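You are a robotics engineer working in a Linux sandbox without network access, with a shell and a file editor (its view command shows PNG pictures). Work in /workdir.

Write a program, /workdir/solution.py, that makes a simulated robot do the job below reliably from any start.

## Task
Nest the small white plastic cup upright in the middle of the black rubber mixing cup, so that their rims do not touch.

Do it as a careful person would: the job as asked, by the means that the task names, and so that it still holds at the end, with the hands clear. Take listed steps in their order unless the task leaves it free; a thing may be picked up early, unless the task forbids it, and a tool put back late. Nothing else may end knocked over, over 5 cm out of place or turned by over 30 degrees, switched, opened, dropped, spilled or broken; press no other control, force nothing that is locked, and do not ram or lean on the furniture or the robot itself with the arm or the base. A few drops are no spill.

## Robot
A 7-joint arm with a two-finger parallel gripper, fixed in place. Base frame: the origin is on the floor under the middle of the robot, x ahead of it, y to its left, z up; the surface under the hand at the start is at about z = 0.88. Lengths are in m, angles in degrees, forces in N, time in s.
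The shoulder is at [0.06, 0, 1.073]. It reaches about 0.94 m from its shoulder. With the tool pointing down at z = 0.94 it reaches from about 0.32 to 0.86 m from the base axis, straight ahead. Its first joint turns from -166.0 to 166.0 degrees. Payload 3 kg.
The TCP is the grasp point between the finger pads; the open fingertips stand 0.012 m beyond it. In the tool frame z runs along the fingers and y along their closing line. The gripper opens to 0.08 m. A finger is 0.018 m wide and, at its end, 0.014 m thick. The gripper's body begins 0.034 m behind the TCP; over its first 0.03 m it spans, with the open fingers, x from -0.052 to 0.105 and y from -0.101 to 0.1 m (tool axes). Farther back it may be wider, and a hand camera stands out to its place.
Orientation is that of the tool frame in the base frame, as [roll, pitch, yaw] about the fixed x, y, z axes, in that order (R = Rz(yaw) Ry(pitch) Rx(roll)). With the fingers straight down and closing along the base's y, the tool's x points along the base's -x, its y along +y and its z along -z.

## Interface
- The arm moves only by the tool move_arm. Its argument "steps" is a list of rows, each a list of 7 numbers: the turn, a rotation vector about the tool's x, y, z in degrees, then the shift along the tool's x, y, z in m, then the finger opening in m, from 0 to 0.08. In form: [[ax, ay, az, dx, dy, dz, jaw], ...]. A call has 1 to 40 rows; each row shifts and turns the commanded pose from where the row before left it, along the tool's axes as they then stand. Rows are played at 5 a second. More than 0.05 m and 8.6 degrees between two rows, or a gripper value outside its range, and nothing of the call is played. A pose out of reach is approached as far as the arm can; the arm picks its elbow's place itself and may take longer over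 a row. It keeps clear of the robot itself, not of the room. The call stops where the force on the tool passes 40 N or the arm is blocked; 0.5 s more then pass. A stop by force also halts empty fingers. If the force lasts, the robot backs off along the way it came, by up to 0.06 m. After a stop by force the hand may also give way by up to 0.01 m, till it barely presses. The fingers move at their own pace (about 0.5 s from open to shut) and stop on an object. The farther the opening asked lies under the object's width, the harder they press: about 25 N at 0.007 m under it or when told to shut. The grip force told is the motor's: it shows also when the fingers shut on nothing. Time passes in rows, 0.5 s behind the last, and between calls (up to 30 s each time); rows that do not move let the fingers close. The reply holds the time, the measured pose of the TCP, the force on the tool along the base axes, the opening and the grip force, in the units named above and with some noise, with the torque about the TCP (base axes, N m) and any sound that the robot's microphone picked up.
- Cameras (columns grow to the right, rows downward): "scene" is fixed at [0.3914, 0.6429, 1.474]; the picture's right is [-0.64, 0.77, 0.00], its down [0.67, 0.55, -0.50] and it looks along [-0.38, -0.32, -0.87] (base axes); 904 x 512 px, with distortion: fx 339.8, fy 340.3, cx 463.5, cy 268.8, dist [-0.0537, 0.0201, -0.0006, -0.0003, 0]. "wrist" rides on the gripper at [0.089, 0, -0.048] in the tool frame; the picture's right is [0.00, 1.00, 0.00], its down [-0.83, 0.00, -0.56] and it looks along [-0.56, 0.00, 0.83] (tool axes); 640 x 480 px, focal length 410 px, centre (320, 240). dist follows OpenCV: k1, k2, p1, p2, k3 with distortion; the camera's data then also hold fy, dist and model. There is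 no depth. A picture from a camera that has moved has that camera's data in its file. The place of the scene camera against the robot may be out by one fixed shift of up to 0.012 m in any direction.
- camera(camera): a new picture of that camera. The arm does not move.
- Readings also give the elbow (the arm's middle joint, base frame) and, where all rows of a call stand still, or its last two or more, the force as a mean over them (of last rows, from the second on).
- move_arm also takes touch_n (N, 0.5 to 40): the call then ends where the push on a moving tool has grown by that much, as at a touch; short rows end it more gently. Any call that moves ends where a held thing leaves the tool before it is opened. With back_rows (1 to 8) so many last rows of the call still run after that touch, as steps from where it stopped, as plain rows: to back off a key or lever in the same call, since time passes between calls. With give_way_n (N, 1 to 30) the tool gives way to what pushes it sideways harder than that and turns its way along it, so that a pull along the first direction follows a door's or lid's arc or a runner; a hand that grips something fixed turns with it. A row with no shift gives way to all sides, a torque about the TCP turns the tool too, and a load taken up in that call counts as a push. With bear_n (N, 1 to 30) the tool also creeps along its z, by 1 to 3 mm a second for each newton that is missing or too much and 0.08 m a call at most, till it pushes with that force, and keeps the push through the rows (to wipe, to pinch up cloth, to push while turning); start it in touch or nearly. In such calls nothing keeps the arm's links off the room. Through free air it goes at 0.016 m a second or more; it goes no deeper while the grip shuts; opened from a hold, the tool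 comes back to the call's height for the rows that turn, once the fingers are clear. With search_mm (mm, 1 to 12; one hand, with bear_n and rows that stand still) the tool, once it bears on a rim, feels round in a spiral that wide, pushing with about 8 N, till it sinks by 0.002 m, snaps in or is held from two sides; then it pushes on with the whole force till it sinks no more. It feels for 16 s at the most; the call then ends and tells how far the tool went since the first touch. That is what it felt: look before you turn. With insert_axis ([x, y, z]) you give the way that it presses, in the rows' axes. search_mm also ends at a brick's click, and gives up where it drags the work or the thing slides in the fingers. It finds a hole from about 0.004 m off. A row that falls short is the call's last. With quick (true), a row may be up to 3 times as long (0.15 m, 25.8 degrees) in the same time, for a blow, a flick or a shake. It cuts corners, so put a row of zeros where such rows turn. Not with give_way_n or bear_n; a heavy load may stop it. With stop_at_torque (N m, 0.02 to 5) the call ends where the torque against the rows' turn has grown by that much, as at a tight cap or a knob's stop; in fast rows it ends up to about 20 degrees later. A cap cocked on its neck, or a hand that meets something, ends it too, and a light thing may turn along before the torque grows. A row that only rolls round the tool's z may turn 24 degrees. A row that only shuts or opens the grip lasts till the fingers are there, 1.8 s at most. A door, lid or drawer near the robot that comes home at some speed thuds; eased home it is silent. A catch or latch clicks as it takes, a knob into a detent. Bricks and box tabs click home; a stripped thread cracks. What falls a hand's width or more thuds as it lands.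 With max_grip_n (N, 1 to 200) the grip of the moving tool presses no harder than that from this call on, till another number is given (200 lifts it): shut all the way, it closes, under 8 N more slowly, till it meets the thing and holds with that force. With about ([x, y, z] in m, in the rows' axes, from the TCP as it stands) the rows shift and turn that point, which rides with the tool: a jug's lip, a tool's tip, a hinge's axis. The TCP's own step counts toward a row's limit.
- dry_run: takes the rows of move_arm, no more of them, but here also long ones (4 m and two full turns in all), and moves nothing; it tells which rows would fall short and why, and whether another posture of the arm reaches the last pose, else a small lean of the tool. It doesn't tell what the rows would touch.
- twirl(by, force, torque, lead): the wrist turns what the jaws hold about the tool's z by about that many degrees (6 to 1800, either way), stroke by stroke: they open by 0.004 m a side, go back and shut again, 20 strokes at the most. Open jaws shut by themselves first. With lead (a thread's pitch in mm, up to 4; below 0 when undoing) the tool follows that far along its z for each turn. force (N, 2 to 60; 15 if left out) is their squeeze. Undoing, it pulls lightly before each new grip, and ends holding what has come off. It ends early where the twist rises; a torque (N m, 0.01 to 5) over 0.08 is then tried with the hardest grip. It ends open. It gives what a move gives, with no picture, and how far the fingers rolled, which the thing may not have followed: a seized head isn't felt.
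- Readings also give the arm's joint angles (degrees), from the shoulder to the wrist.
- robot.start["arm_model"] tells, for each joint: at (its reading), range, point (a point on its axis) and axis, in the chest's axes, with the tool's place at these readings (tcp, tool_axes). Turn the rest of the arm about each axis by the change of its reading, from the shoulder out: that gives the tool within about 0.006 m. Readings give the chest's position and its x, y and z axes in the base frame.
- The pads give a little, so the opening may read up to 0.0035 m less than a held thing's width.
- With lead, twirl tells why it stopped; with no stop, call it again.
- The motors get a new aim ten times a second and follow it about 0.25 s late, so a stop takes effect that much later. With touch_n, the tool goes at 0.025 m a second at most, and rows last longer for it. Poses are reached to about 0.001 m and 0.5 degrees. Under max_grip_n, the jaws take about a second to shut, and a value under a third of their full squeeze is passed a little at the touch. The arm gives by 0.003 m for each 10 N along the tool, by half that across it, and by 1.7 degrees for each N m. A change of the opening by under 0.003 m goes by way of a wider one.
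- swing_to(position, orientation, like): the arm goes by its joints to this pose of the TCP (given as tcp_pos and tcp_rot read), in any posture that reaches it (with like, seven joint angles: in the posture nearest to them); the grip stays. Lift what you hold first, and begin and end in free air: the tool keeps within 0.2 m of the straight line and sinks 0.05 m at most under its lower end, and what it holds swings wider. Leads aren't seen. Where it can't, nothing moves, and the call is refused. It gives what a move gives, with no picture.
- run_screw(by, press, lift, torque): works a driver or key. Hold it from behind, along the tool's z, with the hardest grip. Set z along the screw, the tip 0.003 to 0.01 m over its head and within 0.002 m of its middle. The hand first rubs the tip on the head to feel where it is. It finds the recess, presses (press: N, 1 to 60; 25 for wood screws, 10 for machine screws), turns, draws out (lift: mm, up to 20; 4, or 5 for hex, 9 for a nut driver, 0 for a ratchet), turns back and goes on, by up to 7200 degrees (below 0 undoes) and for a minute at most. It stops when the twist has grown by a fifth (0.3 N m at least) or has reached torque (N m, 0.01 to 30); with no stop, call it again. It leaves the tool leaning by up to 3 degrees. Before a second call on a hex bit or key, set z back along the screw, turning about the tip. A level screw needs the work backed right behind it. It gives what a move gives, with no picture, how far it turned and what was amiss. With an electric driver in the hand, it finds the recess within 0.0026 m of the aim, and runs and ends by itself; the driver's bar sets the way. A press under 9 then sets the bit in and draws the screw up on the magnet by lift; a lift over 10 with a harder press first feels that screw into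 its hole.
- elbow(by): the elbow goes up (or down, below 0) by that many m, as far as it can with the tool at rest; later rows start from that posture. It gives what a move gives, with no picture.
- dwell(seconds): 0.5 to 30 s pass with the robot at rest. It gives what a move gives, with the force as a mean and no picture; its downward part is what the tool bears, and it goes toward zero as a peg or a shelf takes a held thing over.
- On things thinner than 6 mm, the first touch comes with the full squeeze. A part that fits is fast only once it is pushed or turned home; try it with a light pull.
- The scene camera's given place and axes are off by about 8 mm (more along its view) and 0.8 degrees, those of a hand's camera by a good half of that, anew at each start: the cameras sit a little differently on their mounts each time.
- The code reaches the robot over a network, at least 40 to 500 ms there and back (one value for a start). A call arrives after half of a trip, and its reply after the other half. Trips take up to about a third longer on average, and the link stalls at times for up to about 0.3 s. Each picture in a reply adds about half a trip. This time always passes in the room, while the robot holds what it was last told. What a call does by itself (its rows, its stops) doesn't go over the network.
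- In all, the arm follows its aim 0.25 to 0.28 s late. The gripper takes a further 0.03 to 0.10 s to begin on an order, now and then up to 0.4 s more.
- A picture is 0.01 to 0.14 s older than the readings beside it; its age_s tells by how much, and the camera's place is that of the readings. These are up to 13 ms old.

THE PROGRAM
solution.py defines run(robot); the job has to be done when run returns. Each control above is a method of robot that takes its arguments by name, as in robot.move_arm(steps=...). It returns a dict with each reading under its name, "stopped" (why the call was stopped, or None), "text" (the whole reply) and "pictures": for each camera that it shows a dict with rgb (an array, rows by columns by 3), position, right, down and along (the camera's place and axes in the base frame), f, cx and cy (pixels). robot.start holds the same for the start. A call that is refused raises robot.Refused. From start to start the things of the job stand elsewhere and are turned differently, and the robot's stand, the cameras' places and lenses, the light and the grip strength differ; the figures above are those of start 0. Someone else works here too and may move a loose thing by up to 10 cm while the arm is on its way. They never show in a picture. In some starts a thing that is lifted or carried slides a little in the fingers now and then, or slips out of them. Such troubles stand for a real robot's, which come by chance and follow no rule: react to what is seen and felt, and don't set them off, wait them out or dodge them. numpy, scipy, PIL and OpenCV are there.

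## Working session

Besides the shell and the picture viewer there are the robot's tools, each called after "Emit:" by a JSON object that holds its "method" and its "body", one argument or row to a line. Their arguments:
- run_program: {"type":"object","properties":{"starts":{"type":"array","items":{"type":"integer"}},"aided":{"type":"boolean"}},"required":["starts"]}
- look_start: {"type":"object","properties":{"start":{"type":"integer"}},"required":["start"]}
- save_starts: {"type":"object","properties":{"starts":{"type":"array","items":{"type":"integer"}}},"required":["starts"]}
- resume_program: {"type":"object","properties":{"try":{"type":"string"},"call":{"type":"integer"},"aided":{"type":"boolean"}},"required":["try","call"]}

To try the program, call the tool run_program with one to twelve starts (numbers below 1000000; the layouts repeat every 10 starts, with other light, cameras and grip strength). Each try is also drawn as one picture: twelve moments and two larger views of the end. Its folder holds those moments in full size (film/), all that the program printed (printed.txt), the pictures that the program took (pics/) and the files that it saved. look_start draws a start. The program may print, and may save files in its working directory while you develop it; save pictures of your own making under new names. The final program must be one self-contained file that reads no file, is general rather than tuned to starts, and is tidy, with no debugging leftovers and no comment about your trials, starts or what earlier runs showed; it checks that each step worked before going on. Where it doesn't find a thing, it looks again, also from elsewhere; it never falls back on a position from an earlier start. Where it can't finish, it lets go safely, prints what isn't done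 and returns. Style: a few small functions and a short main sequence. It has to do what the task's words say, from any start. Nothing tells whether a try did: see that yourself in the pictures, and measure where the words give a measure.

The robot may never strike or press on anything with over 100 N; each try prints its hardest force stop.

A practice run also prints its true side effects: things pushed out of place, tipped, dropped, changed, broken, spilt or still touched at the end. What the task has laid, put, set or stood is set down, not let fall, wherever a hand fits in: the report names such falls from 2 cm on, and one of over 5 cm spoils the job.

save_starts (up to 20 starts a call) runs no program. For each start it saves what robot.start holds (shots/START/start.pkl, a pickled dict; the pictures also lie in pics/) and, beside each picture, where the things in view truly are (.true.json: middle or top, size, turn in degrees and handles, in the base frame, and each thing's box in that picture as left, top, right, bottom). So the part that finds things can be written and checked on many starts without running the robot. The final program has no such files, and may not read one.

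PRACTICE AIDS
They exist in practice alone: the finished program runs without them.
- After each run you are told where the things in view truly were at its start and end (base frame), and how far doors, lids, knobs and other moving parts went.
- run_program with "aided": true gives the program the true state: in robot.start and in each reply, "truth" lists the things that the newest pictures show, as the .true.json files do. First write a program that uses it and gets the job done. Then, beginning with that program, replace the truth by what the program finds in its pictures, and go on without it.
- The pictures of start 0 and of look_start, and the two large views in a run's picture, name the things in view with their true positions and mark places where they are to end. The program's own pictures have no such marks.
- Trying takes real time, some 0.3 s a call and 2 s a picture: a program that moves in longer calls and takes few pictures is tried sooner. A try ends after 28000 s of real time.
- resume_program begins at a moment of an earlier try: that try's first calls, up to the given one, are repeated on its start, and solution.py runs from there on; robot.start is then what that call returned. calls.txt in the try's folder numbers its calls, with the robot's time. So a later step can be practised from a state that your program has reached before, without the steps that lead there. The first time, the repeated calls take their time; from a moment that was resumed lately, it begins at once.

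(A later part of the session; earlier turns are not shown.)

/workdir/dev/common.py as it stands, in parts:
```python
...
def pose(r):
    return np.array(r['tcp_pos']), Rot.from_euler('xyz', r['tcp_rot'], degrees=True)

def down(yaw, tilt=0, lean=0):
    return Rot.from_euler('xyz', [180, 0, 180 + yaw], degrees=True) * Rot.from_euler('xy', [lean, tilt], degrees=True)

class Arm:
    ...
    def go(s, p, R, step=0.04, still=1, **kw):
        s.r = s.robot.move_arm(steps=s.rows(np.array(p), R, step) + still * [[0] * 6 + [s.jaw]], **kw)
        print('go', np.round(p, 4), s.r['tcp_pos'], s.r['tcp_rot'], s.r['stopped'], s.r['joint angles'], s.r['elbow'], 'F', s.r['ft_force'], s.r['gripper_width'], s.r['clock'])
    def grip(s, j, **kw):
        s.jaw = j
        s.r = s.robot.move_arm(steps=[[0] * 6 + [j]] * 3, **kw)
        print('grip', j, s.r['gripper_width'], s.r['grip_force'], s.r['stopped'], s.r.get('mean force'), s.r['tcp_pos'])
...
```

```bash
cd /workdir; head -24 runs/003_start0/printed.txt | cut -c1-330; cat > dev/sheet.py <<'E'
import pickle,sys,numpy as np,cv2,glob
def sheet(ims,cols=3,scale=1.0,out='/tmp/a.png'):
    ims=[cv2.resize(i,(int(640*scale),int(480*scale)),interpolation=cv2.INTER_AREA) for i in ims]
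    while len(ims)%cols: ims.append(np.zeros_like(ims[0]))
    cv2.imwrite(out,np.vstack([np.hstack(ims[i:i+cols]) for i in range(0,len(ims),cols)]))
if __name__=='__main__':
    fs=sorted(glob.glob(sys.argv[1]+'/pics/*.png'))
    a,b=int(sys.argv[2]),int(sys.argv[3])
    ims=[]
    for f in fs[a:b]:
        im=cv2.resize(cv2.imread(f),(640,480)); cv2.putText(im,f.split('/')[-1][:-4],(5,25),0,.9,(0,255,0),2); ims.append(im)
    sheet(ims,int(sys.argv[4]),float(sys.argv[5]))
E
python3 dev/sheet.py runs/003_start0 2 16 4 0.7
```

```text
every row is in reach
every row is in reach
go [0.55 0.1  1.22] [0.5504, 0.0991, 1.2201] [179.9, 0.0, 180.0] None [35.0, -11.9, -21.1, 109.0, -4.2, 82.2, 14.9] [0.0837, -0.0152, 1.3981] F [-0.4, 0.1, -0.2] 0.0801 2.9
go [0.55 0.1  1.25] [0.5497, 0.1009, 1.2503] [179.9, 0.0, -60.0] None [50.1, -12.8, -33.7, 103.9, -7.1, 87.0, -102.6] [0.098, -0.0317, 1.396] F [0.5, 0.5, -0.4] 0.0801 6.9
go [0.55 0.1  1.3 ] [0.5505, 0.1001, 1.3008] [-179.9, -59.8, -60.0] None [47.0, -15.8, -12.6, 114.7, -62.8, 89.9, -79.3] [0.0665, -0.0171, 1.3982] F [0.3, -0.1, -0.2] 0.0801 9.3
snap mast [('plastic cup', [0.265, 0.7, 0.914], 0, [0.88, 0.948]), ('rubber mixing cup', [0.66, 0.176, 0.92], 0, [0.88, 0.961])]
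go [0.55 0.1  1.3 ] [0.5496, 0.1006, 1.2999] [2.1, -89.7, 118.0] None [44.2, -13.2, -6.3, 125.1, -88.6, 98.1, -67.8] [0.073, -0.0004, 1.3989] F [-0.2, -0.8, -0.1] 0.0801 11.2
snap mast [('plastic cup', [0.265, 0.7, 0.914], 0, [0.88, 0.948]), ('rubber mixing cup', [0.66, 0.176, 0.92], 0, [0.88, 0.961])]
go [0.55 0.1  1.25] [0.5497, 0.1001, 1.2492] [-179.9, -0.2, -60.1] None [47.9, -12.8, -31.9, 104.3, -6.9, 86.6, -102.8] [0.0913, -0.0297, 1.3942] F [-0.7, -0.4, -0.1] 0.0801 14.6
go [0.55 0.1  1.19] [0.5498, 0.0998, 1.1905] [-179.9, -0.3, 179.8] None [36.6, -12.0, -22.6, 113.2, -4.8, 78.3, 15.6] [0.0888, -0.021, 1.3966] F [-0.2, 0.2, 0.2] 0.0801 18.4
[ 0.04299709  0.14681933 -0.98822838] [-9.59692321e-01  2.81052751e-01 -3.46944695e-18]
go [0.2452 0.6324 1.1822] [0.2437, 0.6318, 1.1842] [171.0, 0.1, 163.8] None [60.0, 12.3, 15.7, 88.8, -3.8, 70.4, 92.3] [0.1117, 0.1334, 1.3648] F [0.2, 0.0, -1.0] 0.0303 22.4
go [0.2534 0.6603 0.9944] [0.2539, 0.6601, 0.9941] [171.1, 0.0, 163.7] None [63.2, 24.3, 11.8, 99.6, -6.5, 47.8, 93.9] [0.1358, 0.1864, 1.3282] F [-0.1, 0.2, 0.5] 0.0303 24.3
snap pre [('plastic cup', [0.265, 0.7, 0.914], 0, [0.88, 0.948]), ('rubber mixing cup', [0.66, 0.176, 0.92], 0, [0.88, 0.961])]
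go [0.2555 0.6676 0.945 ] [0.2554, 0.6677, 0.9457] [171.1, 0.0, 163.8] None [63.8, 29.2, 11.1, 99.5, -7.8, 43.0, 94.7] [0.1437, 0.2076, 1.3105] F [-0.8, 0.4, -0.2] 0.0303 27.1
snap at [('plastic cup', [0.265, 0.7, 0.914], 0, [0.88, 0.948]), ('rubber mixing cup', [0.66, 0.176, 0.92], 0, [0.88, 0.961])]
grip 0.0 0.0059 25.6 None [0.01, 0.16, 0.63] [0.2553, 0.6677, 0.9461]
snap held [('plastic cup', [0.264, 0.699, 0.914], 0, [0.88, 0.949]), ('rubber mixing cup', [0.66, 0.176, 0.92], 0, [0.88, 0.961])]
go [0.2534 0.6603 0.9944] [0.2534, 0.6603, 0.995] [171.4, -0.3, 163.8] None [63.0, 24.5, 12.0, 99.3, -6.2, 48.3, 93.7] [0.1376, 0.1901, 1.328] F [0.2, -0.6, 0.5] 0.0053 30.2
snap held [('plastic cup', [0.261, 0.688, 0.959], 7, [0.919, 0.999]), ('rubber mixing cup', [0.66, 0.176, 0.92], 0, [0.88, 0.961])]
go [0.2452 0.6324 1.1822] [0.2446, 0.6329, 1.1814] [171.5, 0.2, 163.8] None [61.8, 12.8, 13.7, 88.2, -3.6, 70.9, 92.0] [0.114, 0.1411, 1.3633] F [0.1, 0.3, -0.3] 0.0052 32.2
snap held [('plastic cup', [0.253, 0.661, 1.146], 7, [1.106, 1.186]), ('rubber mixing cup', [0.66, 0.176, 0.92], 0, [0.88, 0.961])]
go [0.6276 0.1665 1.181 ] [0.6256, 0.1637, 1.1789] [171.0, -0.4, 106.1] None [28.8, -1.0, -12.6, 106.1, 0.2, 65.8, 90.0] [0.1346, 0.0211, 1.3901] F [0.0, 0.3, 1.1] 0.0052 36.5
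snap held [('plastic cup', [0.653, 0.173, 1.144], 7, [1.104, 1.184]), ('rubber mixing cup', [0.66, 0.176, 0.92], 0, [0.88, 0.961])]
```

View /tmp/a.png

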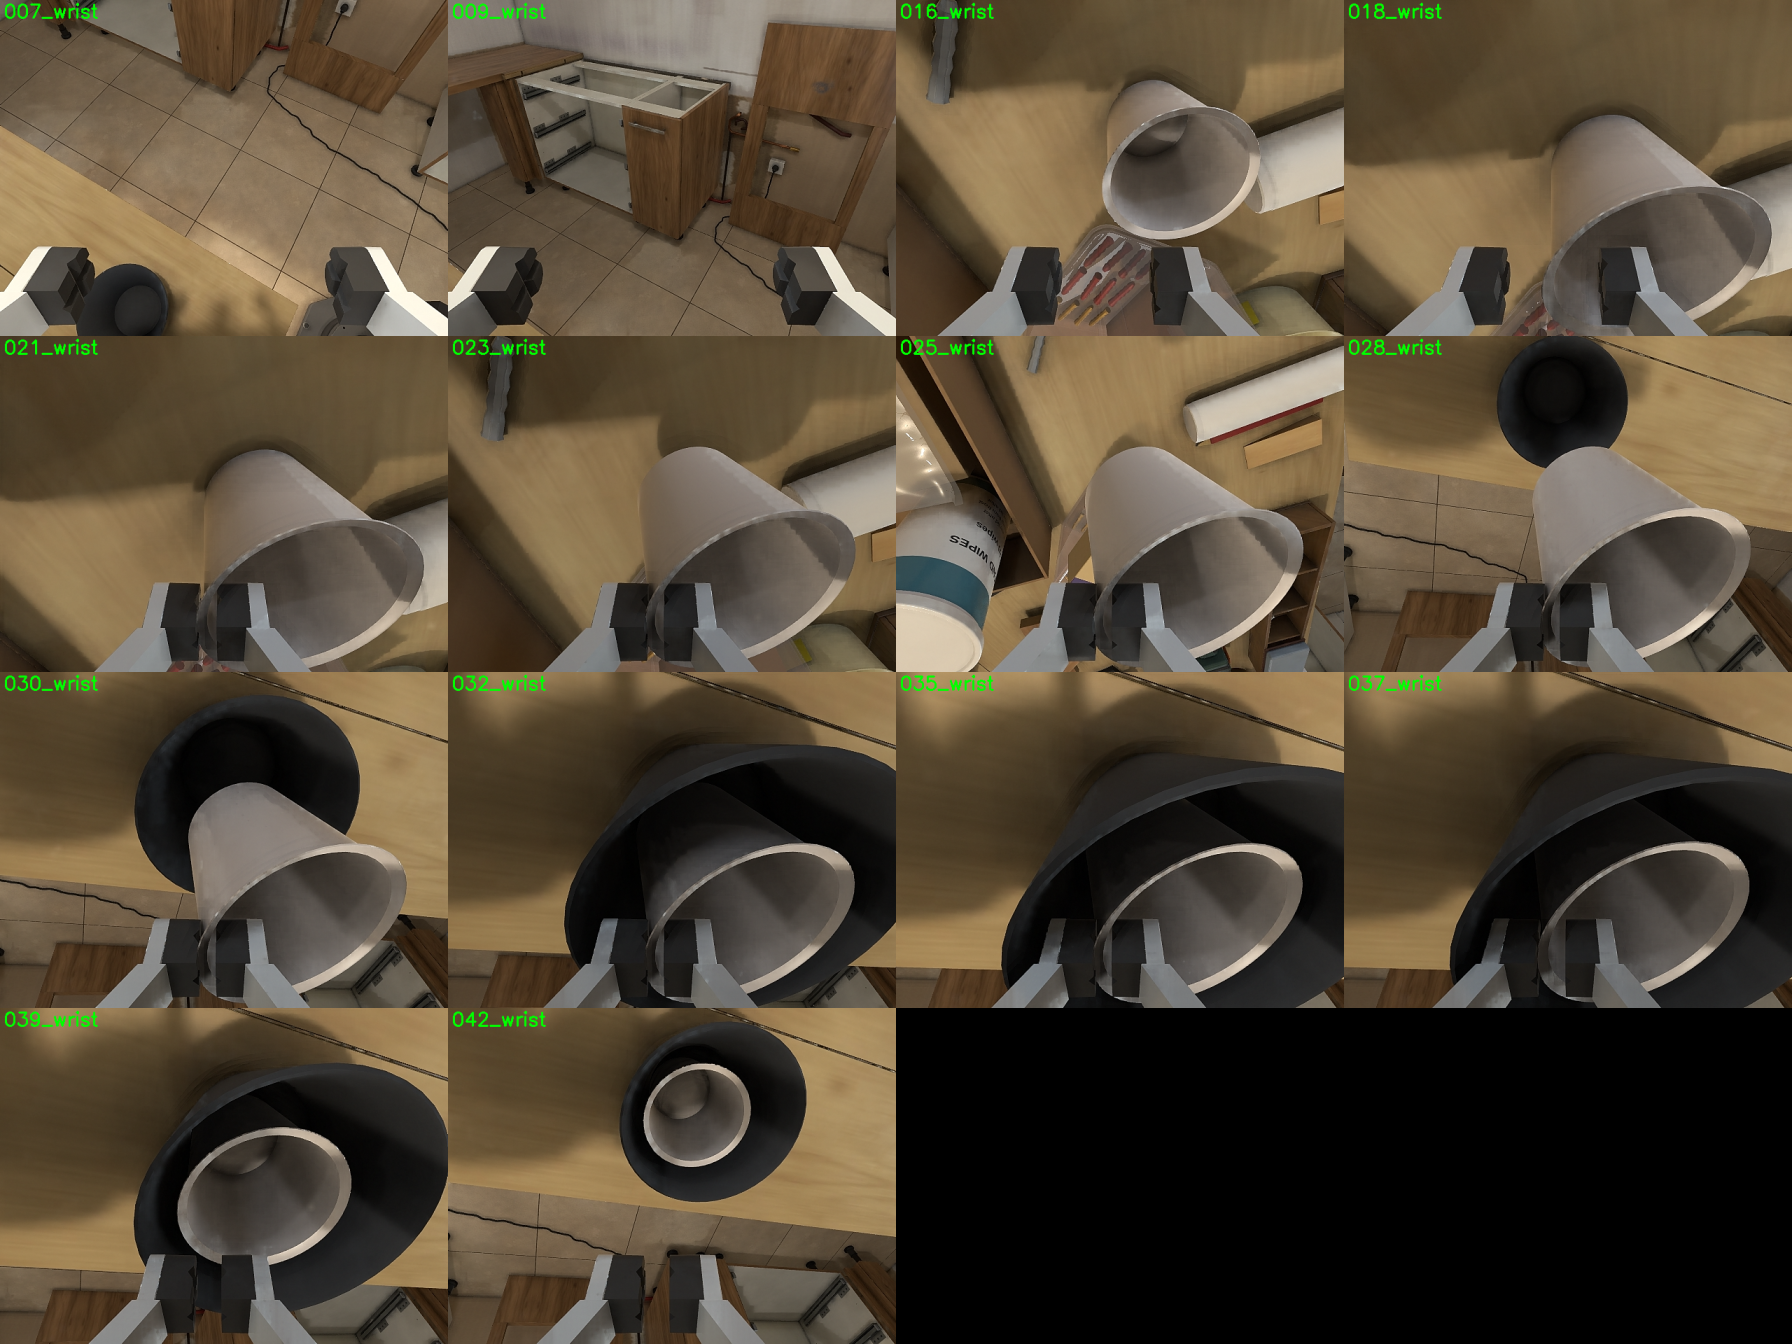

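```bash
cd /workdir; cat dev/common.py > solution.py; cat >> solution.py <<'E'

def run(robot):
    T = {t['name']: t for t in robot.start['truth']}
    print([(n, t['centre']) for n, t in T.items() if 'cup' in n])
    a = Arm(robot)
    def snap(tag, cam='wrist'):
        T.update(a.snap(tag, cam))
    def pinch(c, z0, depth=0.012, lean=17):
        th = np.arctan2(c[1], c[0] - 0.06)
        u = -np.array([np.cos(th), np.sin(th), 0])
        R = down(np.degrees(th) - 90, 0, -lean)
        z = R.apply([0, 0, 1])
        return np.array([c[0], c[1], z0]) + 0.0342 * u + z * (depth - 0.012), R, z
    W = lambda: np.array(T['plastic cup']['centre'])
    B = lambda: np.array(T['rubber mixing cup']['centre'])
    p, R, z = pinch(B(), 0.952)
    a.jaw = 0.03
    a.go(p - z * 0.24, R); snap('b')
    for k in range(3):
        p, R, z = pinch(W(), 0.948)
        a.go(p - z * 0.24, R); snap('w')
        p, R, z = pinch(W(), 0.948)
        a.go(p - z * 0.12, R); snap('w')
        p, R, z = pinch(W(), 0.948)
        a.go(p - z * 0.04, R); snap('pre')
        p, R, z = pinch(W(), 0.948)
        a.go(p - z * 0.04, R)
        a.go(p, R, step=0.005, touch_n=4, still=0); snap('at')
        a.grip(0.0); snap('held')
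        a.go(p - z * 0.05, R); snap('held')
        a.go(p - z * 0.24, R); snap('held')
        if a.r['gripper_width'] > 0.003: break
        a.grip(0.03); snap('lost', 'scene')
    p, R, z = pinch(B(), 0.952)
    a.go(p - z * 0.24, R); snap('held')
    if a.r['gripper_width'] < 0.003:
        a.go(p - z * 0.24, R); snap('lost', 'scene'); return
    p, R, z = pinch(B(), 0.952)
    a.go(p + [0, 0, 0.09], R); snap('held')
    p, R, z = pinch(B(), 0.952)
    a.go(p + [0, 0, 0.09], R)
    a.go(p + [0, 0, 0.02], R); snap('held')
    a.go(p + [0, 0, -0.01], R, step=0.002, touch_n=2, still=0); snap('down')
    a.grip(0.009); snap('open')
    p = pose(a.r)[0]
    a.go(p - z * 0.03, R, step=0.005); snap('up')
    a.go(p - z * 0.12, R); snap('up')
E
cat > dev/brief.py <<'E'
import sys,re,glob
for d in sys.argv[1:]:
    print('==',d)
    for l in open(d+'/printed.txt'):
        l=l.strip()
        if l.startswith('snap'): print('   ',l.replace("'plastic cup', ",'W').replace("'rubber mixing cup', ",'B')[5:])
        elif l.startswith('go'):
            if 'None' not in l: print('  ',l[:170], l[-14:])
        else: print('  ',l[:150])
E
```

```text
(no output)
```

Emit:
{"method": "run_program", "body": {
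  "starts": [0,1,2,3,4,5],
  "aided": true
}}

```text
start 0: the program ran to its end; ended at 36 s after 32 calls; force stops 0; side effects: none; picture: runs/004_start0/film.png
truly, at the start (base frame, m): plastic cup middle [0.265, 0.7, 0.914], turned -90.0 degrees; rubber mixing cup middle [0.66, 0.176, 0.92], turned 81.0 degrees; lid middle [0.342, 0.44, 1.08], turned -90.0 degrees; hand wipe tub middle [0.342, 0.44, 0.982], turned -90.0 degrees; cover cap bag middle [0.202, 0.389, 0.974]; fittings carton middle [0.265, 0.37, 0.929], turned -94.0 degrees; shelf pin bag middle [0.325, 0.292, 0.901]; hinge pack middle [0.197, 0.375, 0.921], turned -94.0 degrees; wall plug box middle [0.42, 0.646, 1.026], turned -140.0 degrees; plastic packer middle [0.49, 0.41, 0.883], turned -75.0 degrees; wall plug middle [0.417, 0.568, 0.887], turned 131.0 degrees; wall plug middle [0.429, 0.579, 0.887], turned 124.0 degrees; wall plug tub middle [0.43, 0.635, 0.942], turned -50.0 degrees; wall plug middle [0.444, 0.59, 0.887], turned -50.0 degrees; wall plug middle [0.456, 0.601, 0.887], turned 123.0 degrees; hanger screw middle [0.55, 0.51, 0.884], turned 10.0 degrees
truly, at the end (base frame, m): plastic cup middle [0.657, 0.176, 0.918], turned -149.0 degrees; rubber mixing cup middle [0.66, 0.176, 0.92], turned 82.0 degrees; board offcut middle [0.69, 0.41, 0.925], turned -50.0 degrees; board offcut middle [0.69, 0.41, 0.907], turned -6.0 degrees; board offcut middle [0.69, 0.41, 0.889], turned -22.0 degrees; plastic packer middle [0.49, 0.41, 0.883], turned -75.0 degrees; shelf pin bag middle [0.325, 0.292, 0.901]; lid middle [0.342, 0.44, 1.08], turned -90.0 degrees; hand wipe tub middle [0.342, 0.44, 0.982], turned -90.0 degrees; hanger screw middle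 [0.55, 0.51, 0.884], turned 10.0 degrees; fittings carton middle [0.265, 0.37, 0.929], turned -94.0 degrees
0046 18.5
snap held [('plastic cup', [0.245, 0.632, 1.145], 1, [1.11, 1.179]), ('rubber mixing cup', [0.66, 0.176, 0.92], 0, [0.88, 0.961])]
go [0.5599 0.1466 1.1815] [0.5604, 0.1456, 1.1789] [162.9, 0.0, 106.3] None [25.9, -17.2, -8.7, 126.2, -3.5, 53.8, 92.4] [0.0511, -0.0185, 1.3996] F [0.5, 0.2, -0.7] 0.0046 22.5
snap held [('plastic cup', [0.592, 0.155, 1.145], 1, [1.11, 1.18]), ('rubber mixing cup', [0.66, 0.176, 0.92], 0, [0.88, 0.961])]
go [0.6272 0.1664 1.042 ] [0.6265, 0.1675, 1.0434] [163.0, -0.1, 106.4] None [25.4, 1.8, -8.9, 126.1, 0.5, 35.1, 89.7] [0.1466, 0.0256, 1.387] F [-0.1, -0.1, 0.0] 0.0046 24.3
snap held [('plastic cup', [0.659, 0.177, 1.01], 1, [0.975, 1.045]), ('rubber mixing cup', [0.66, 0.176, 0.92], 0, [0.88, 0.961])]
go [0.6272 0.1664 1.042 ] [0.6274, 0.1665, 1.0418] [163.0, -0.1, 106.4] None [25.3, 2.0, -9.0, 126.1, 0.6, 34.9, 89.5] [0.1523, 0.0289, 1.3863] F [-0.6, 0.1, 0.1] 0.0046 25.6
go [0.6272 0.1664 0.972 ] [0.6268, 0.1662, 0.972] [162.9, -0.1, 106.3] None [24.8, 8.4, -8.4, 129.6, 2.8, 25.0, 88.0] [0.1819, 0.0433, 1.3743] F [0.6, 0.1, -0.1] 0.0046 26.8
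snap held [('plastic cup', [0.658, 0.176, 0.938], 1, [0.903, 0.973]), ('rubber mixing cup', [0.66, 0.176, 0.92], 0, [0.88, 0.961])]
go [0.6272 0.1664 0.942 ] [0.6273, 0.1661, 0.9563] [162.9, -0.1, 106.4] stopped in row 11: the force on the tool changed by as much as was asked; the commanded pose now lies on the row's line, as far along as the tool got [24.6, 10.2, -8.1, 130.0, 3.5, 22.9, 87.5] [0.1892, 0.0443, 1.3682] F [-0.3, 0.1, 1.6] 0.0046 29.8
snap down [('plastic cup', [0.659, 0.176, 0.922], 1, [0.887, 0.957]), ('rubber mixing cup', [0.66, 0.176, 0.92], 0, [0.88, 0.961])]
grip 0.009 0.0099 0.1 None [0.22, -0.12, 1.06] [0.6272, 0.1661, 0.9565]
snap open [('plastic cup', [0.658, 0.176, 0.92], 1, [0.885, 0.955]), ('rubber mixing cup', [0.659, 0.176, 0.921], 1, [0.879, 0.964])]
go [0.6188 0.1636 0.9852] [0.6186, 0.1639, 0.9854] [163.0, -0.1, 106.4] None [24.9, 5.7, -8.5, 130.8, 1.9, 26.5, 88.7] [0.1675, 0.0358, 1.379] F [0.1, -0.5, 0.9] 0.01 33.8
snap up [('plastic cup', [0.657, 0.176, 0.918], 0, [0.884, 0.952]), ('rubber mixing cup', [0.66, 0.176, 0.92], 0, [0.88, 0.961])]
go [0.5935 0.1562 1.0713] [0.5932, 0.1558, 1.0703] [162.5, 0.2, 106.4] None [24.7, -6.2, -8.3, 131.5, -1.8, 37.2, 91.2] [0.1087, 0.0076, 1.397] F [0.8, 0.4, -0.4] 0.01 35.5
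snap up [('plastic cup', [0.657, 0.176, 0.918], 0, [0.884, 0.952]), ('rubber mixing cup', [0.66, 0.176, 0.92], 0, [0.88, 0.961])]

start 1: the program ran to its end; ended at 64 s after 68 calls; force stops 0; side effects: none; picture: runs/004_start1/film.png
truly, at the start (base frame, m): plastic cup middle [0.18, 0.686, 0.914], turned -5.0 degrees; rubber mixing cup middle [0.791, 0.189, 0.92], turned -124.0 degrees; lid middle [0.342, 0.44, 1.08], turned -90.0 degrees; cover cap bag middle [0.202, 0.389, 0.974]; hand wipe tub middle [0.342, 0.44, 0.982], turned -90.0 degrees; shelf pin bag middle [0.325, 0.292, 0.901]; fittings carton middle [0.265, 0.37, 0.929], turned -94.0 degrees; hinge pack middle [0.197, 0.375, 0.921], turned -94.0 degrees; plastic packer middle [0.49, 0.41, 0.883], turned -75.0 degrees; wall plug box middle [0.42, 0.646, 1.026], turned -140.0 degrees
truly, at the end (base frame, m): plastic cup middle [0.18, 0.686, 0.914], turned -5.0 degrees; rubber mixing cup middle [0.794, 0.19, 0.92], turned -125.0 degrees; board offcut middle [0.69, 0.41, 0.925], turned -50.0 degrees; board offcut middle [0.69, 0.41, 0.907], turned -6.0 degrees; sander battery middle [0.927, 0.401, 1.023], turned -78.0 degrees; board offcut middle [0.69, 0.41, 0.889], turned -22.0 degrees; orbital sander middle [0.923, 0.42, 0.939], turned -78.0 degrees; sander battery release key middle [0.914, 0.462, 1.023], turned to -0.0 degrees (shut 0.0, open 12.0); velour sanding sheet middle [0.925, 0.41, 0.88], turned -78.0 degrees; plastic packer middle [0.49, 0.41, 0.883], turned -75.0 degrees; hanger screw middle [0.55, 0.51, 0.884], turned 10.0 degrees
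truly, parts that move: sander battery release key turns from 0 (shut) to 12 (open) degrees: -0 at the start, -0 to -0 on the way, -0 at the end; drill driver chuck turns from 0 (shut) to 360 (open) degrees: -0 at the start, -0 to -0 on the way, -0 at the end
04] [0.162, 0.5831, 1.1787]
snap lost [('plastic cup', [0.18, 0.686, 0.914], 0, [0.88, 0.948]), ('rubber mixing cup', [0.791, 0.189, 0.92], 0, [0.88, 0.961])]
go [0.69   0.1629 1.1815] [0.6896, 0.1631, 1.181] [163.1, 0.0, 104.7] None [15.1, 5.8, -0.6, 100.0, 0.2, 57.2, 89.8] [0.1722, 0.0277, 1.3806] F [0.4, 0.5, 0.2] 0.0299 52.6
snap held [('plastic cup', [0.18, 0.686, 0.914], 0, [0.88, 0.948]), ('rubber mixing cup', [0.791, 0.189, 0.92], 0, [0.88, 0.961])]
go [0.7579 0.1804 1.042 ] [0.7579, 0.1806, 1.0421] [162.9, 0.0, 104.2] None [17.7, 23.4, -3.7, 96.1, 2.0, 43.5, 89.1] [0.2553, 0.058, 1.3328] F [0.5, -0.2, -0.4] 0.0299 54.5
snap held [('plastic cup', [0.18, 0.686, 0.914], 0, [0.88, 0.948]), ('rubber mixing cup', [0.791, 0.189, 0.92], 0, [0.88, 0.961])]
go [0.7579 0.1804 1.042 ] [0.7579, 0.1807, 1.0425] [162.8, 0.0, 104.7] None [17.6, 23.3, -3.5, 96.1, 2.1, 43.5, 88.5] [0.2524, 0.0564, 1.3336] F [0.2, 0.7, -0.4] 0.0299 55.7
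go [0.7579 0.1804 0.972 ] [0.7577, 0.1805, 0.9799] [163.1, -0.1, 104.2] None [17.7, 27.6, -3.5, 99.0, 2.6, 36.5, 88.7] [0.27, 0.0625, 1.3164] F [-3.0, -1.1, 11.9] 0.0299 56.9
snap held [('plastic cup', [0.18, 0.686, 0.914], 0, [0.88, 0.948]), ('rubber mixing cup', [0.791, 0.189, 0.921], 0, [0.88, 0.962])]
go [0.7579 0.1804 0.942 ] [0.7582, 0.1806, 0.9801] [163.1, -0.1, 104.2] stopped in row 2: the force on the tool changed by as much as was asked; the commanded pose now lies on the row's line, as far along as the tool got [17.7, 27.6, -3.6, 98.9, 2.6, 36.7, 88.7] [0.2709, 0.0649, 1.315] F [-1.3, 0.1, 2.4] 0.0299 58.2
snap down [('plastic cup', [0.18, 0.686, 0.914], 0, [0.88, 0.948]), ('rubber mixing cup', [0.791, 0.189, 0.92], 0, [0.88, 0.961])]
grip 0.009 0.01 0.2 None [-0.09, -0.17, 0.53] [0.7582, 0.1803, 0.9798]
snap open [('plastic cup', [0.18, 0.686, 0.914], 0, [0.88, 0.948]), ('rubber mixing cup', [0.794, 0.19, 0.92], 0, [0.88, 0.961])]
go [0.7497 0.1781 1.0085] [0.7496, 0.1777, 1.0077] [163.0, -0.1, 104.7] None [17.7, 24.1, -3.6, 100.3, 2.5, 38.8, 88.1] [0.2553, 0.0587, 1.3273] F [1.0, 0.3, 0.0] 0.01 62.3
snap up [('plastic cup', [0.18, 0.686, 0.914], 0, [0.88, 0.948]), ('rubber mixing cup', [0.794, 0.19, 0.92], 0, [0.88, 0.961])]
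go [0.7242 0.1715 1.0946] [0.7244, 0.1714, 1.0936] [163.0, -0.1, 104.7] None [18.2, 14.7, -4.1, 101.0, 1.6, 47.4, 88.7] [0.2127, 0.0453, 1.3579] F [0.5, 0.6, 0.7] 0.01 64.0
snap up [('plastic cup', [0.18, 0.686, 0.914], 0, [0.88, 0.948]), ('rubber mixing cup', [0.794, 0.19, 0.92], 0, [0.88, 0.961])]

start 2: the program ran to its end; ended at 37 s after 32 calls; force stops 0; side effects: none; picture: runs/004_start2/film.png
truly, at the start (base frame, m): plastic cup middle [0.315, 0.7, 0.914], turned -90.0 degrees; rubber mixing cup middle [0.633, 0.169, 0.92], turned -112.0 degrees; lid middle [0.392, 0.44, 1.08], turned -90.0 degrees; shelf pin bag middle [0.375, 0.292, 0.901]; hand wipe tub middle [0.392, 0.44, 0.982], turned -90.0 degrees; cover cap bag middle [0.252, 0.389, 0.974]; fittings carton middle [0.315, 0.37, 0.929], turned -94.0 degrees; hinge pack middle [0.247, 0.375, 0.921], turned -94.0 degrees; plastic packer middle [0.54, 0.41, 0.883], turned -75.0 degrees
truly, at the end (base frame, m): plastic cup middle [0.628, 0.168, 0.918], turned -144.0 degrees; rubber mixing cup middle [0.633, 0.169, 0.92], turned -113.0 degrees; shelf pin bag middle [0.375, 0.292, 0.901]; plastic packer middle [0.54, 0.41, 0.883], turned -75.0 degrees; lid middle [0.392, 0.44, 1.08], turned -90.0 degrees; board offcut middle [0.74, 0.41, 0.925], turned -50.0 degrees; hand wipe tub middle [0.392, 0.44, 0.982], turned -90.0 degrees; board offcut middle [0.74, 0.41, 0.907], turned -6.0 degrees; board offcut middle [0.74, 0.41, 0.889], turned -22.0 degrees; fittings carton middle [0.315, 0.37, 0.929], turned -94.0 degrees; cover cap bag middle [0.252, 0.389, 0.974]; hanger screw middle [0.6, 0.51, 0.884], turned 10.0 degrees; hinge pack middle [0.247, 0.375, 0.921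], turned -94.0 degrees
19.2
snap held [('plastic cup', [0.29, 0.635, 1.147], 0, [1.112, 1.181]), ('rubber mixing cup', [0.633, 0.169, 0.92], 0, [0.88, 0.961])]
go [0.5329 0.1395 1.1815] [0.5326, 0.1379, 1.1829] [163.0, -0.3, 106.7] None [-0.2, -22.9, 14.4, 130.3, 8.1, 55.2, 83.5] [0.0089, 0.0218, 1.3943] F [-0.5, -0.3, 0.4] 0.0056 23.2
snap held [('plastic cup', [0.564, 0.148, 1.15], 1, [1.115, 1.185]), ('rubber mixing cup', [0.633, 0.169, 0.92], 0, [0.88, 0.961])]
go [0.6002 0.1593 1.042 ] [0.6012, 0.1595, 1.0386] [162.8, 0.2, 106.1] None [-2.0, -2.2, 18.4, 131.8, 0.7, 33.1, 89.9] [0.1276, 0.0233, 1.3955] F [0.4, 0.3, 0.9] 0.0056 25.1
snap held [('plastic cup', [0.633, 0.169, 1.005], 1, [0.97, 1.04]), ('rubber mixing cup', [0.633, 0.169, 0.92], 0, [0.88, 0.961])]
go [0.6002 0.1593 1.042 ] [0.6006, 0.1598, 1.042] [163.2, -0.1, 106.6] None [-1.9, -2.5, 18.3, 131.4, 1.7, 34.2, 88.7] [0.1267, 0.0218, 1.3951] F [0.1, 0.0, 0.2] 0.0056 26.4
go [0.6002 0.1593 0.972 ] [0.6, 0.1589, 0.973] [162.9, 0.3, 106.6] None [-1.6, 4.4, 17.8, 135.1, -3.5, 23.7, 92.3] [0.1635, 0.0212, 1.3824] F [0.7, -0.3, 0.1] 0.0056 27.6
snap held [('plastic cup', [0.632, 0.168, 0.94], 1, [0.905, 0.975]), ('rubber mixing cup', [0.633, 0.169, 0.92], 0, [0.88, 0.961])]
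go [0.6002 0.1593 0.942 ] [0.5977, 0.1581, 0.9588] [163.0, 0.2, 106.3] stopped in row 10: the force on the tool changed by as much as was asked; the commanded pose now lies on the row's line, as far along as the tool got [-1.3, 5.7, 17.4, 136.0, -4.8, 21.6, 93.7] [0.1699, 0.0228, 1.3813] F [-0.3, -0.6, 1.8] 0.0056 30.5
snap down [('plastic cup', [0.629, 0.168, 0.925], 1, [0.89, 0.961]), ('rubber mixing cup', [0.633, 0.169, 0.921], 1, [0.879, 0.962])]
grip 0.009 0.009 0.0 None [0.37, -0.2, 1.01] [0.5982, 0.1589, 0.9592]
snap open [('plastic cup', [0.63, 0.168, 0.921], 2, [0.885, 0.956]), ('rubber mixing cup', [0.632, 0.169, 0.921], 1, [0.879, 0.964])]
go [0.5898 0.1564 0.9879] [0.5906, 0.1571, 0.9882] [163.3, -0.1, 106.3] None [-1.5, 1.2, 17.9, 136.2, -0.6, 26.0, 90.6] [0.1446, 0.0193, 1.3878] F [-0.7, 0.0, -0.3] 0.0091 34.5
snap up [('plastic cup', [0.628, 0.168, 0.918], 0, [0.884, 0.952]), ('rubber mixing cup', [0.633, 0.169, 0.92], 0, [0.88, 0.961])]
go [0.5645 0.149  1.074 ] [0.5644, 0.149, 1.072] [162.9, 0.0, 106.4] None [-0.8, -11.6, 17.0, 136.4, 5.4, 37.6, 86.2] [0.075, 0.0252, 1.3962] F [0.1, -0.7, 0.3] 0.0091 36.3
snap up [('plastic cup', [0.628, 0.168, 0.918], 0, [0.884, 0.952]), ('rubber mixing cup', [0.633, 0.169, 0.92], 0, [0.88, 0.961])]

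start 3: the program ran to its end; ended at 43 s after 32 calls; force stops 0; side effects: none; picture: runs/004_start3/film.png
truly, at the start (base frame, m): plastic cup middle [0.253, 0.713, 0.914], turned 166.0 degrees; rubber mixing cup middle [0.734, 0.229, 0.92], turned 63.0 degrees; cover cap bag middle [0.252, 0.389, 0.974]; spirit level middle [0.095, 0.62, 0.914], turned -87.0 degrees; hinge pack middle [0.247, 0.375, 0.921], turned -94.0 degrees; lid middle [0.392, 0.44, 1.08], turned -90.0 degrees; wall plug middle [0.24, 0.61, 0.885], turned -40.0 degrees; fittings carton middle [0.315, 0.37, 0.929], turned -94.0 degrees; hand wipe tub middle [0.392, 0.44, 0.982], turned -90.0 degrees
truly, at the end (base frame, m): plastic cup middle [0.73, 0.228, 0.918], turned 109.0 degrees; rubber mixing cup middle [0.734, 0.229, 0.92], turned 63.0 degrees; board offcut middle [0.74, 0.41, 0.925], turned -50.0 degrees; board offcut middle [0.74, 0.41, 0.907], turned -6.0 degrees; board offcut middle [0.74, 0.41, 0.889], turned -22.0 degrees; plastic packer middle [0.54, 0.41, 0.883], turned -75.0 degrees; shelf pin bag middle [0.375, 0.292, 0.901]; lid middle [0.392, 0.44, 1.08], turned -90.0 degrees; hanger screw middle [0.6, 0.51, 0.884], turned 10.0 degrees; sander battery middle [0.977, 0.401, 1.023], turned -78.0 degrees; hand wipe tub middle [0.392, 0.44, 0.982], turned -90.0 degrees; hanger screw middle [0.65, 0.55, 0.884], turned -60.0 degrees; sander battery release key middle [0.964, 0.462, 1.023], turned to -0.0 degrees (shut 0.0, open 12.0); orbital sander middle [0.973, 0.42, 0.939], turned -78.0 degrees; velour sanding sheet middle [0.975, 0.41, 0.88], turned -78.0 degrees; fittings carton middle [0.315, 0.37, 0.929], turned -94.0 degrees
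truly, parts that move: sander battery release key turns from 0 (shut) to 12 (open) degrees: -0 at the start, -0 to -0 on the way, -0 at the end; drill driver chuck turns from 0 (shut) to 360 (open) degrees: -0 at the start, -0 to -0 on the way, -0 at the end
ap held [('plastic cup', [0.233, 0.643, 1.142], 2, [1.106, 1.177]), ('rubber mixing cup', [0.734, 0.229, 0.92], 0, [0.88, 0.961])]
go [0.6352 0.1954 1.1815] [0.6369, 0.1963, 1.1826] [163.0, 0.3, 108.5] None [28.8, -1.6, -9.8, 109.0, -0.9, 55.6, 90.8] [0.1301, 0.0255, 1.3927] F [-0.2, 0.9, 0.7] 0.0045 27.4
snap held [('plastic cup', [0.668, 0.207, 1.147], 2, [1.111, 1.183]), ('rubber mixing cup', [0.734, 0.229, 0.92], 0, [0.88, 0.961])]
go [0.7016 0.218  1.042 ] [0.7011, 0.2179, 1.0425] [163.0, -0.2, 109.1] None [27.0, 16.0, -8.9, 107.1, 4.2, 40.1, 87.0] [0.212, 0.0617, 1.3558] F [0.1, 0.2, 0.2] 0.0045 29.6
snap held [('plastic cup', [0.732, 0.229, 1.007], 2, [0.971, 1.043]), ('rubber mixing cup', [0.734, 0.229, 0.92], 0, [0.88, 0.961])]
go [0.7016 0.218  1.042 ] [0.7011, 0.2181, 1.043] [163.0, -0.2, 108.6] None [27.2, 16.0, -9.0, 107.1, 4.0, 40.1, 87.6] [0.212, 0.0617, 1.3558] F [-0.4, 0.3, 0.3] 0.0045 31.3
go [0.7016 0.218  0.972 ] [0.7017, 0.2173, 0.9708] [163.0, 0.3, 108.6] None [26.8, 21.5, -8.4, 110.5, 4.9, 31.3, 86.9] [0.2345, 0.0762, 1.3377] F [0.0, -0.2, 0.7] 0.0045 32.7
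snap held [('plastic cup', [0.733, 0.227, 0.935], 3, [0.899, 0.971]), ('rubber mixing cup', [0.734, 0.229, 0.92], 0, [0.88, 0.961])]
go [0.7016 0.218  0.942 ] [0.701, 0.2188, 0.9562] [163.0, 0.2, 108.7] stopped in row 10: the force on the tool changed by as much as was asked; the commanded pose now lies on the row's line, as far along as the tool got [28.6, 23.0, -10.2, 110.9, 6.9, 29.7, 85.6] [0.2388, 0.0803, 1.3304] F [0.0, -0.5, 1.3] 0.0045 36.0
snap down [('plastic cup', [0.732, 0.229, 0.92], 3, [0.884, 0.956]), ('rubber mixing cup', [0.734, 0.229, 0.921], 0, [0.88, 0.962])]
grip 0.009 0.0089 0.0 None [0.27, 0.04, 0.66] [0.701, 0.2188, 0.9564]
snap open [('plastic cup', [0.731, 0.228, 0.921], 2, [0.885, 0.956]), ('rubber mixing cup', [0.733, 0.228, 0.922], 2, [0.879, 0.965])]
go [0.6927 0.216  0.9851] [0.6924, 0.2163, 0.9852] [162.9, -0.1, 109.1] None [29.0, 18.9, -10.5, 112.2, 6.2, 32.2, 85.7] [0.2239, 0.0748, 1.3465] F [-0.1, -0.1, 0.2] 0.009 40.8
snap up [('plastic cup', [0.73, 0.228, 0.918], 0, [0.884, 0.952]), ('rubber mixing cup', [0.734, 0.229, 0.92], 0, [0.88, 0.961])]
go [0.6678 0.2075 1.0712] [0.6672, 0.2071, 1.0706] [162.8, -0.1, 108.5] None [30.1, 8.3, -11.7, 113.6, 2.5, 41.1, 88.7] [0.1775, 0.0466, 1.3755] F [-0.1, -0.2, 0.8] 0.009 42.9
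snap up [('plastic cup', [0.73, 0.228, 0.918], 0, [0.884, 0.952]), ('rubber mixing cup', [0.734, 0.229, 0.92], 0, [0.88, 0.961])]

start 4: the program ran to its end; ended at 40 s after 32 calls; force stops 0; side effects: none; picture: runs/004_start4/film.png
truly, at the start (base frame, m): plastic cup middle [0.233, 0.697, 0.914], turned 173.0 degrees; rubber mixing cup middle [0.664, 0.127, 0.92], turned -91.0 degrees; lid middle [0.342, 0.44, 1.08], turned -90.0 degrees; shelf pin bag middle [0.325, 0.292, 0.901]; hand wipe tub middle [0.342, 0.44, 0.982], turned -90.0 degrees; cover cap bag middle [0.202, 0.389, 0.974]; fittings carton middle [0.265, 0.37, 0.929], turned -94.0 degrees; hinge pack middle [0.197, 0.375, 0.921], turned -94.0 degrees; plastic packer middle [0.49, 0.41, 0.883], turned -75.0 degrees
truly, at the end (base frame, m): plastic cup middle [0.661, 0.126, 0.918], turned 107.0 degrees; rubber mixing cup middle [0.664, 0.127, 0.92], turned -91.0 degrees; board offcut middle [0.69, 0.41, 0.925], turned -50.0 degrees; board offcut middle [0.69, 0.41, 0.907], turned -6.0 degrees; board offcut middle [0.69, 0.41, 0.889], turned -22.0 degrees; plastic packer middle [0.49, 0.41, 0.883], turned -75.0 degrees; shelf pin bag middle [0.325, 0.292, 0.901]; lid middle [0.342, 0.44, 1.08], turned -90.0 degrees; hand wipe tub middle [0.342, 0.44, 0.982], turned -90.0 degrees; sander battery middle [0.927, 0.401, 1.023], turned -78.0 degrees; hanger screw middle [0.55, 0.51, 0.884], turned 10.0 degrees
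truly, parts that move: sander battery release key turns from 0 (shut) to 12 (open) degrees: -0 at the start, -0 to -0 on the way, -0 at the end
 0.0052 20.8
snap held [('plastic cup', [0.212, 0.625, 1.139], 4, [1.103, 1.176]), ('rubber mixing cup', [0.664, 0.127, 0.92], 0, [0.88, 0.961])]
go [0.5619 0.1055 1.1815] [0.5655, 0.1064, 1.1823] [163.0, -0.3, 102.1] None [2.8, -18.1, 8.1, 126.5, 3.8, 54.5, 87.0] [0.0376, 0.0087, 1.3984] F [-0.2, -1.1, 0.4] 0.0052 25.3
snap held [('plastic cup', [0.596, 0.114, 1.146], 4, [1.109, 1.183]), ('rubber mixing cup', [0.664, 0.127, 0.92], 0, [0.88, 0.961])]
go [0.6305 0.12   1.042 ] [0.6285, 0.1218, 1.0417] [163.0, 0.1, 101.7] None [2.1, 0.4, 10.0, 128.1, -0.6, 34.5, 90.8] [0.143, 0.0184, 1.3876] F [-0.7, 0.2, 0.0] 0.0052 27.3
snap held [('plastic cup', [0.66, 0.128, 1.005], 4, [0.968, 1.042]), ('rubber mixing cup', [0.664, 0.127, 0.92], 0, [0.88, 0.961])]
go [0.6305 0.12   1.042 ] [0.6309, 0.1191, 1.0408] [163.0, 0.1, 101.7] None [2.0, 0.8, 9.9, 127.7, -0.5, 34.5, 90.5] [0.1481, 0.0199, 1.3866] F [0.3, 0.4, -0.8] 0.0052 28.8
go [0.6305 0.12   0.972 ] [0.6321, 0.1218, 0.9703] [162.9, 0.1, 102.2] None [2.5, 7.8, 9.5, 130.8, -3.0, 24.4, 92.0] [0.1848, 0.0204, 1.377] F [-0.6, 0.4, -0.7] 0.0052 30.1
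snap held [('plastic cup', [0.664, 0.129, 0.934], 4, [0.897, 0.97]), ('rubber mixing cup', [0.664, 0.127, 0.92], 0, [0.88, 0.961])]
go [0.6305 0.12   0.942 ] [0.6318, 0.1199, 0.9565] [162.9, 0.1, 102.2] stopped in row 9: the force on the tool changed by as much as was asked; the commanded pose now lies on the row's line, as far along as the tool got [2.5, 9.2, 9.2, 131.4, -3.5, 22.5, 92.1] [0.1919, 0.0188, 1.3735] F [0.1, -0.3, -0.3] 0.0052 33.0
snap down [('plastic cup', [0.663, 0.127, 0.92], 4, [0.883, 0.956]), ('rubber mixing cup', [0.664, 0.127, 0.92], 0, [0.88, 0.961])]
grip 0.009 0.0085 0.2 None [0.31, 0.02, 0.37] [0.6319, 0.1199, 0.9568]
snap open [('plastic cup', [0.663, 0.126, 0.92], 3, [0.884, 0.957]), ('rubber mixing cup', [0.664, 0.127, 0.921], 1, [0.88, 0.962])]
go [0.6233 0.1181 0.9855] [0.622, 0.1189, 0.9839] [163.0, 0.0, 101.8] None [2.3, 4.7, 9.6, 132.4, -1.7, 25.9, 91.3] [0.1657, 0.0181, 1.381] F [0.0, -0.9, -0.2] 0.0085 37.4
snap up [('plastic cup', [0.661, 0.126, 0.918], 0, [0.884, 0.952]), ('rubber mixing cup', [0.664, 0.127, 0.92], 0, [0.88, 0.961])]
go [0.5976 0.1127 1.0716] [0.5991, 0.1116, 1.0713] [163.0, 0.0, 101.8] None [2.2, -7.0, 9.4, 131.9, 2.0, 38.0, 88.4] [0.1018, 0.0166, 1.3982] F [0.4, -0.2, -0.9] 0.0085 39.2
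snap up [('plastic cup', [0.661, 0.126, 0.918], 0, [0.884, 0.952]), ('rubber mixing cup', [0.664, 0.127, 0.92], 0, [0.88, 0.961])]

start 5: the program ran to its end; ended at 35 s after 32 calls; force stops 0; side effects: none; picture: runs/004_start5/film.png
truly, at the start (base frame, m): plastic cup middle [0.168, 0.759, 0.914], turned -82.0 degrees; rubber mixing cup middle [0.636, 0.245, 0.92], turned 54.0 degrees; cover cap bag middle [0.202, 0.439, 0.974]; hinge pack middle [0.197, 0.425, 0.921], turned -94.0 degrees; lid middle [0.342, 0.49, 1.08], turned -90.0 degrees; fittings carton middle [0.265, 0.42, 0.929], turned -94.0 degrees; spirit level middle [0.045, 0.67, 0.914], turned -87.0 degrees; hand wipe tub middle [0.342, 0.49, 0.982], turned -90.0 degrees; shelf pin bag middle [0.325, 0.342, 0.901]; wall plug middle [0.19, 0.66, 0.885], turned -40.0 degrees
truly, at the end (base frame, m): plastic cup middle [0.631, 0.243, 0.918], turned -140.0 degrees; rubber mixing cup middle [0.635, 0.245, 0.92], turned 54.0 degrees; board offcut middle [0.69, 0.46, 0.925], turned -50.0 degrees; board offcut middle [0.69, 0.46, 0.907], turned -6.0 degrees; plastic packer middle [0.49, 0.46, 0.883], turned -75.0 degrees; shelf pin bag middle [0.325, 0.342, 0.901]; board offcut middle [0.69, 0.46, 0.889], turned -22.0 degrees; lid middle [0.342, 0.49, 1.08], turned -90.0 degrees; hand wipe tub middle [0.342, 0.49, 0.982], turned -90.0 degrees; hanger screw middle [0.55, 0.56, 0.884], turned 10.0 degrees; fittings carton middle [0.265, 0.42, 0.929], turned -94.0 degrees; cover cap bag middle [0.202, 0.439, 0.974]
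p held [('plastic cup', [0.156, 0.688, 1.142], 2, [1.107, 1.178]), ('rubber mixing cup', [0.636, 0.245, 0.92], 0, [0.88, 0.961])]
go [0.54   0.2041 1.1815] [0.541, 0.2007, 1.1797] [163.0, -0.5, 113.3] None [30.7, -17.2, -7.4, 126.1, -2.1, 53.9, 91.0] [0.0503, -0.0174, 1.4006] F [0.5, -0.4, -0.5] 0.0047 22.5
snap held [('plastic cup', [0.571, 0.214, 1.145], 2, [1.109, 1.18]), ('rubber mixing cup', [0.636, 0.245, 0.92], 0, [0.88, 0.961])]
go [0.6045 0.2316 1.042 ] [0.6067, 0.2337, 1.0391] [163.1, 0.0, 112.8] None [29.9, 2.7, -6.8, 125.6, 0.4, 34.8, 90.1] [0.1482, 0.0389, 1.3847] F [-0.7, 0.9, -1.1] 0.0047 24.3
snap held [('plastic cup', [0.637, 0.247, 1.004], 2, [0.968, 1.04]), ('rubber mixing cup', [0.636, 0.245, 0.92], 0, [0.88, 0.961])]
go [0.6045 0.2316 1.042 ] [0.6043, 0.2317, 1.0431] [163.1, 0.0, 112.8] None [29.9, 2.0, -6.8, 125.9, 0.3, 35.2, 90.0] [0.1433, 0.0367, 1.3848] F [-0.3, 0.1, -0.3] 0.0047 25.4
go [0.6045 0.2316 0.972 ] [0.6063, 0.2323, 0.971] [162.8, 0.4, 113.3] None [29.4, 8.9, -6.3, 129.1, 1.4, 24.9, 88.8] [0.1762, 0.0562, 1.3731] F [0.3, 0.0, 0.5] 0.0047 26.6
snap held [('plastic cup', [0.636, 0.245, 0.936], 2, [0.901, 0.972]), ('rubber mixing cup', [0.636, 0.245, 0.92], 0, [0.88, 0.961])]
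go [0.6045 0.2316 0.942 ] [0.6031, 0.2306, 0.9573] [163.1, 0.0, 113.3] stopped in row 11: the force on the tool changed by as much as was asked; the commanded pose now lies on the row's line, as far along as the tool got [29.0, 9.9, -5.9, 130.1, 2.7, 23.2, 87.7] [0.1846, 0.0581, 1.3717] F [-0.5, 0.8, 1.5] 0.0047 29.4
snap down [('plastic cup', [0.633, 0.244, 0.922], 2, [0.887, 0.958]), ('rubber mixing cup', [0.636, 0.245, 0.921], 1, [0.88, 0.962])]
grip 0.009 0.0095 0.0 None [0.14, 0.15, 0.82] [0.6031, 0.2307, 0.9576]
snap open [('plastic cup', [0.632, 0.244, 0.921], 1, [0.886, 0.956]), ('rubber mixing cup', [0.634, 0.245, 0.922], 2, [0.878, 0.965])]
go [0.595  0.2273 0.9863] [0.596, 0.2277, 0.9862] [163.0, 0.0, 112.8] None [29.3, 5.6, -6.3, 130.8, 1.2, 26.6, 89.4] [0.1646, 0.0478, 1.3782] F [-0.4, -0.3, 0.7] 0.0095 33.5
snap up [('plastic cup', [0.631, 0.243, 0.918], 0, [0.884, 0.952]), ('rubber mixing cup', [0.635, 0.245, 0.92], 0, [0.88, 0.961])]
go [0.5708 0.217  1.0724] [0.5697, 0.2169, 1.0703] [162.8, 0.0, 113.3] None [29.0, -6.3, -5.9, 131.5, -0.9, 37.6, 90.4] [0.106, 0.0143, 1.3949] F [-0.3, -0.5, -0.3] 0.0095 35.0
snap up [('plastic cup', [0.631, 0.243, 0.918], 0, [0.884, 0.952]), ('rubber mixing cup', [0.635, 0.245, 0.92], 0, [0.88, 0.961])]
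```

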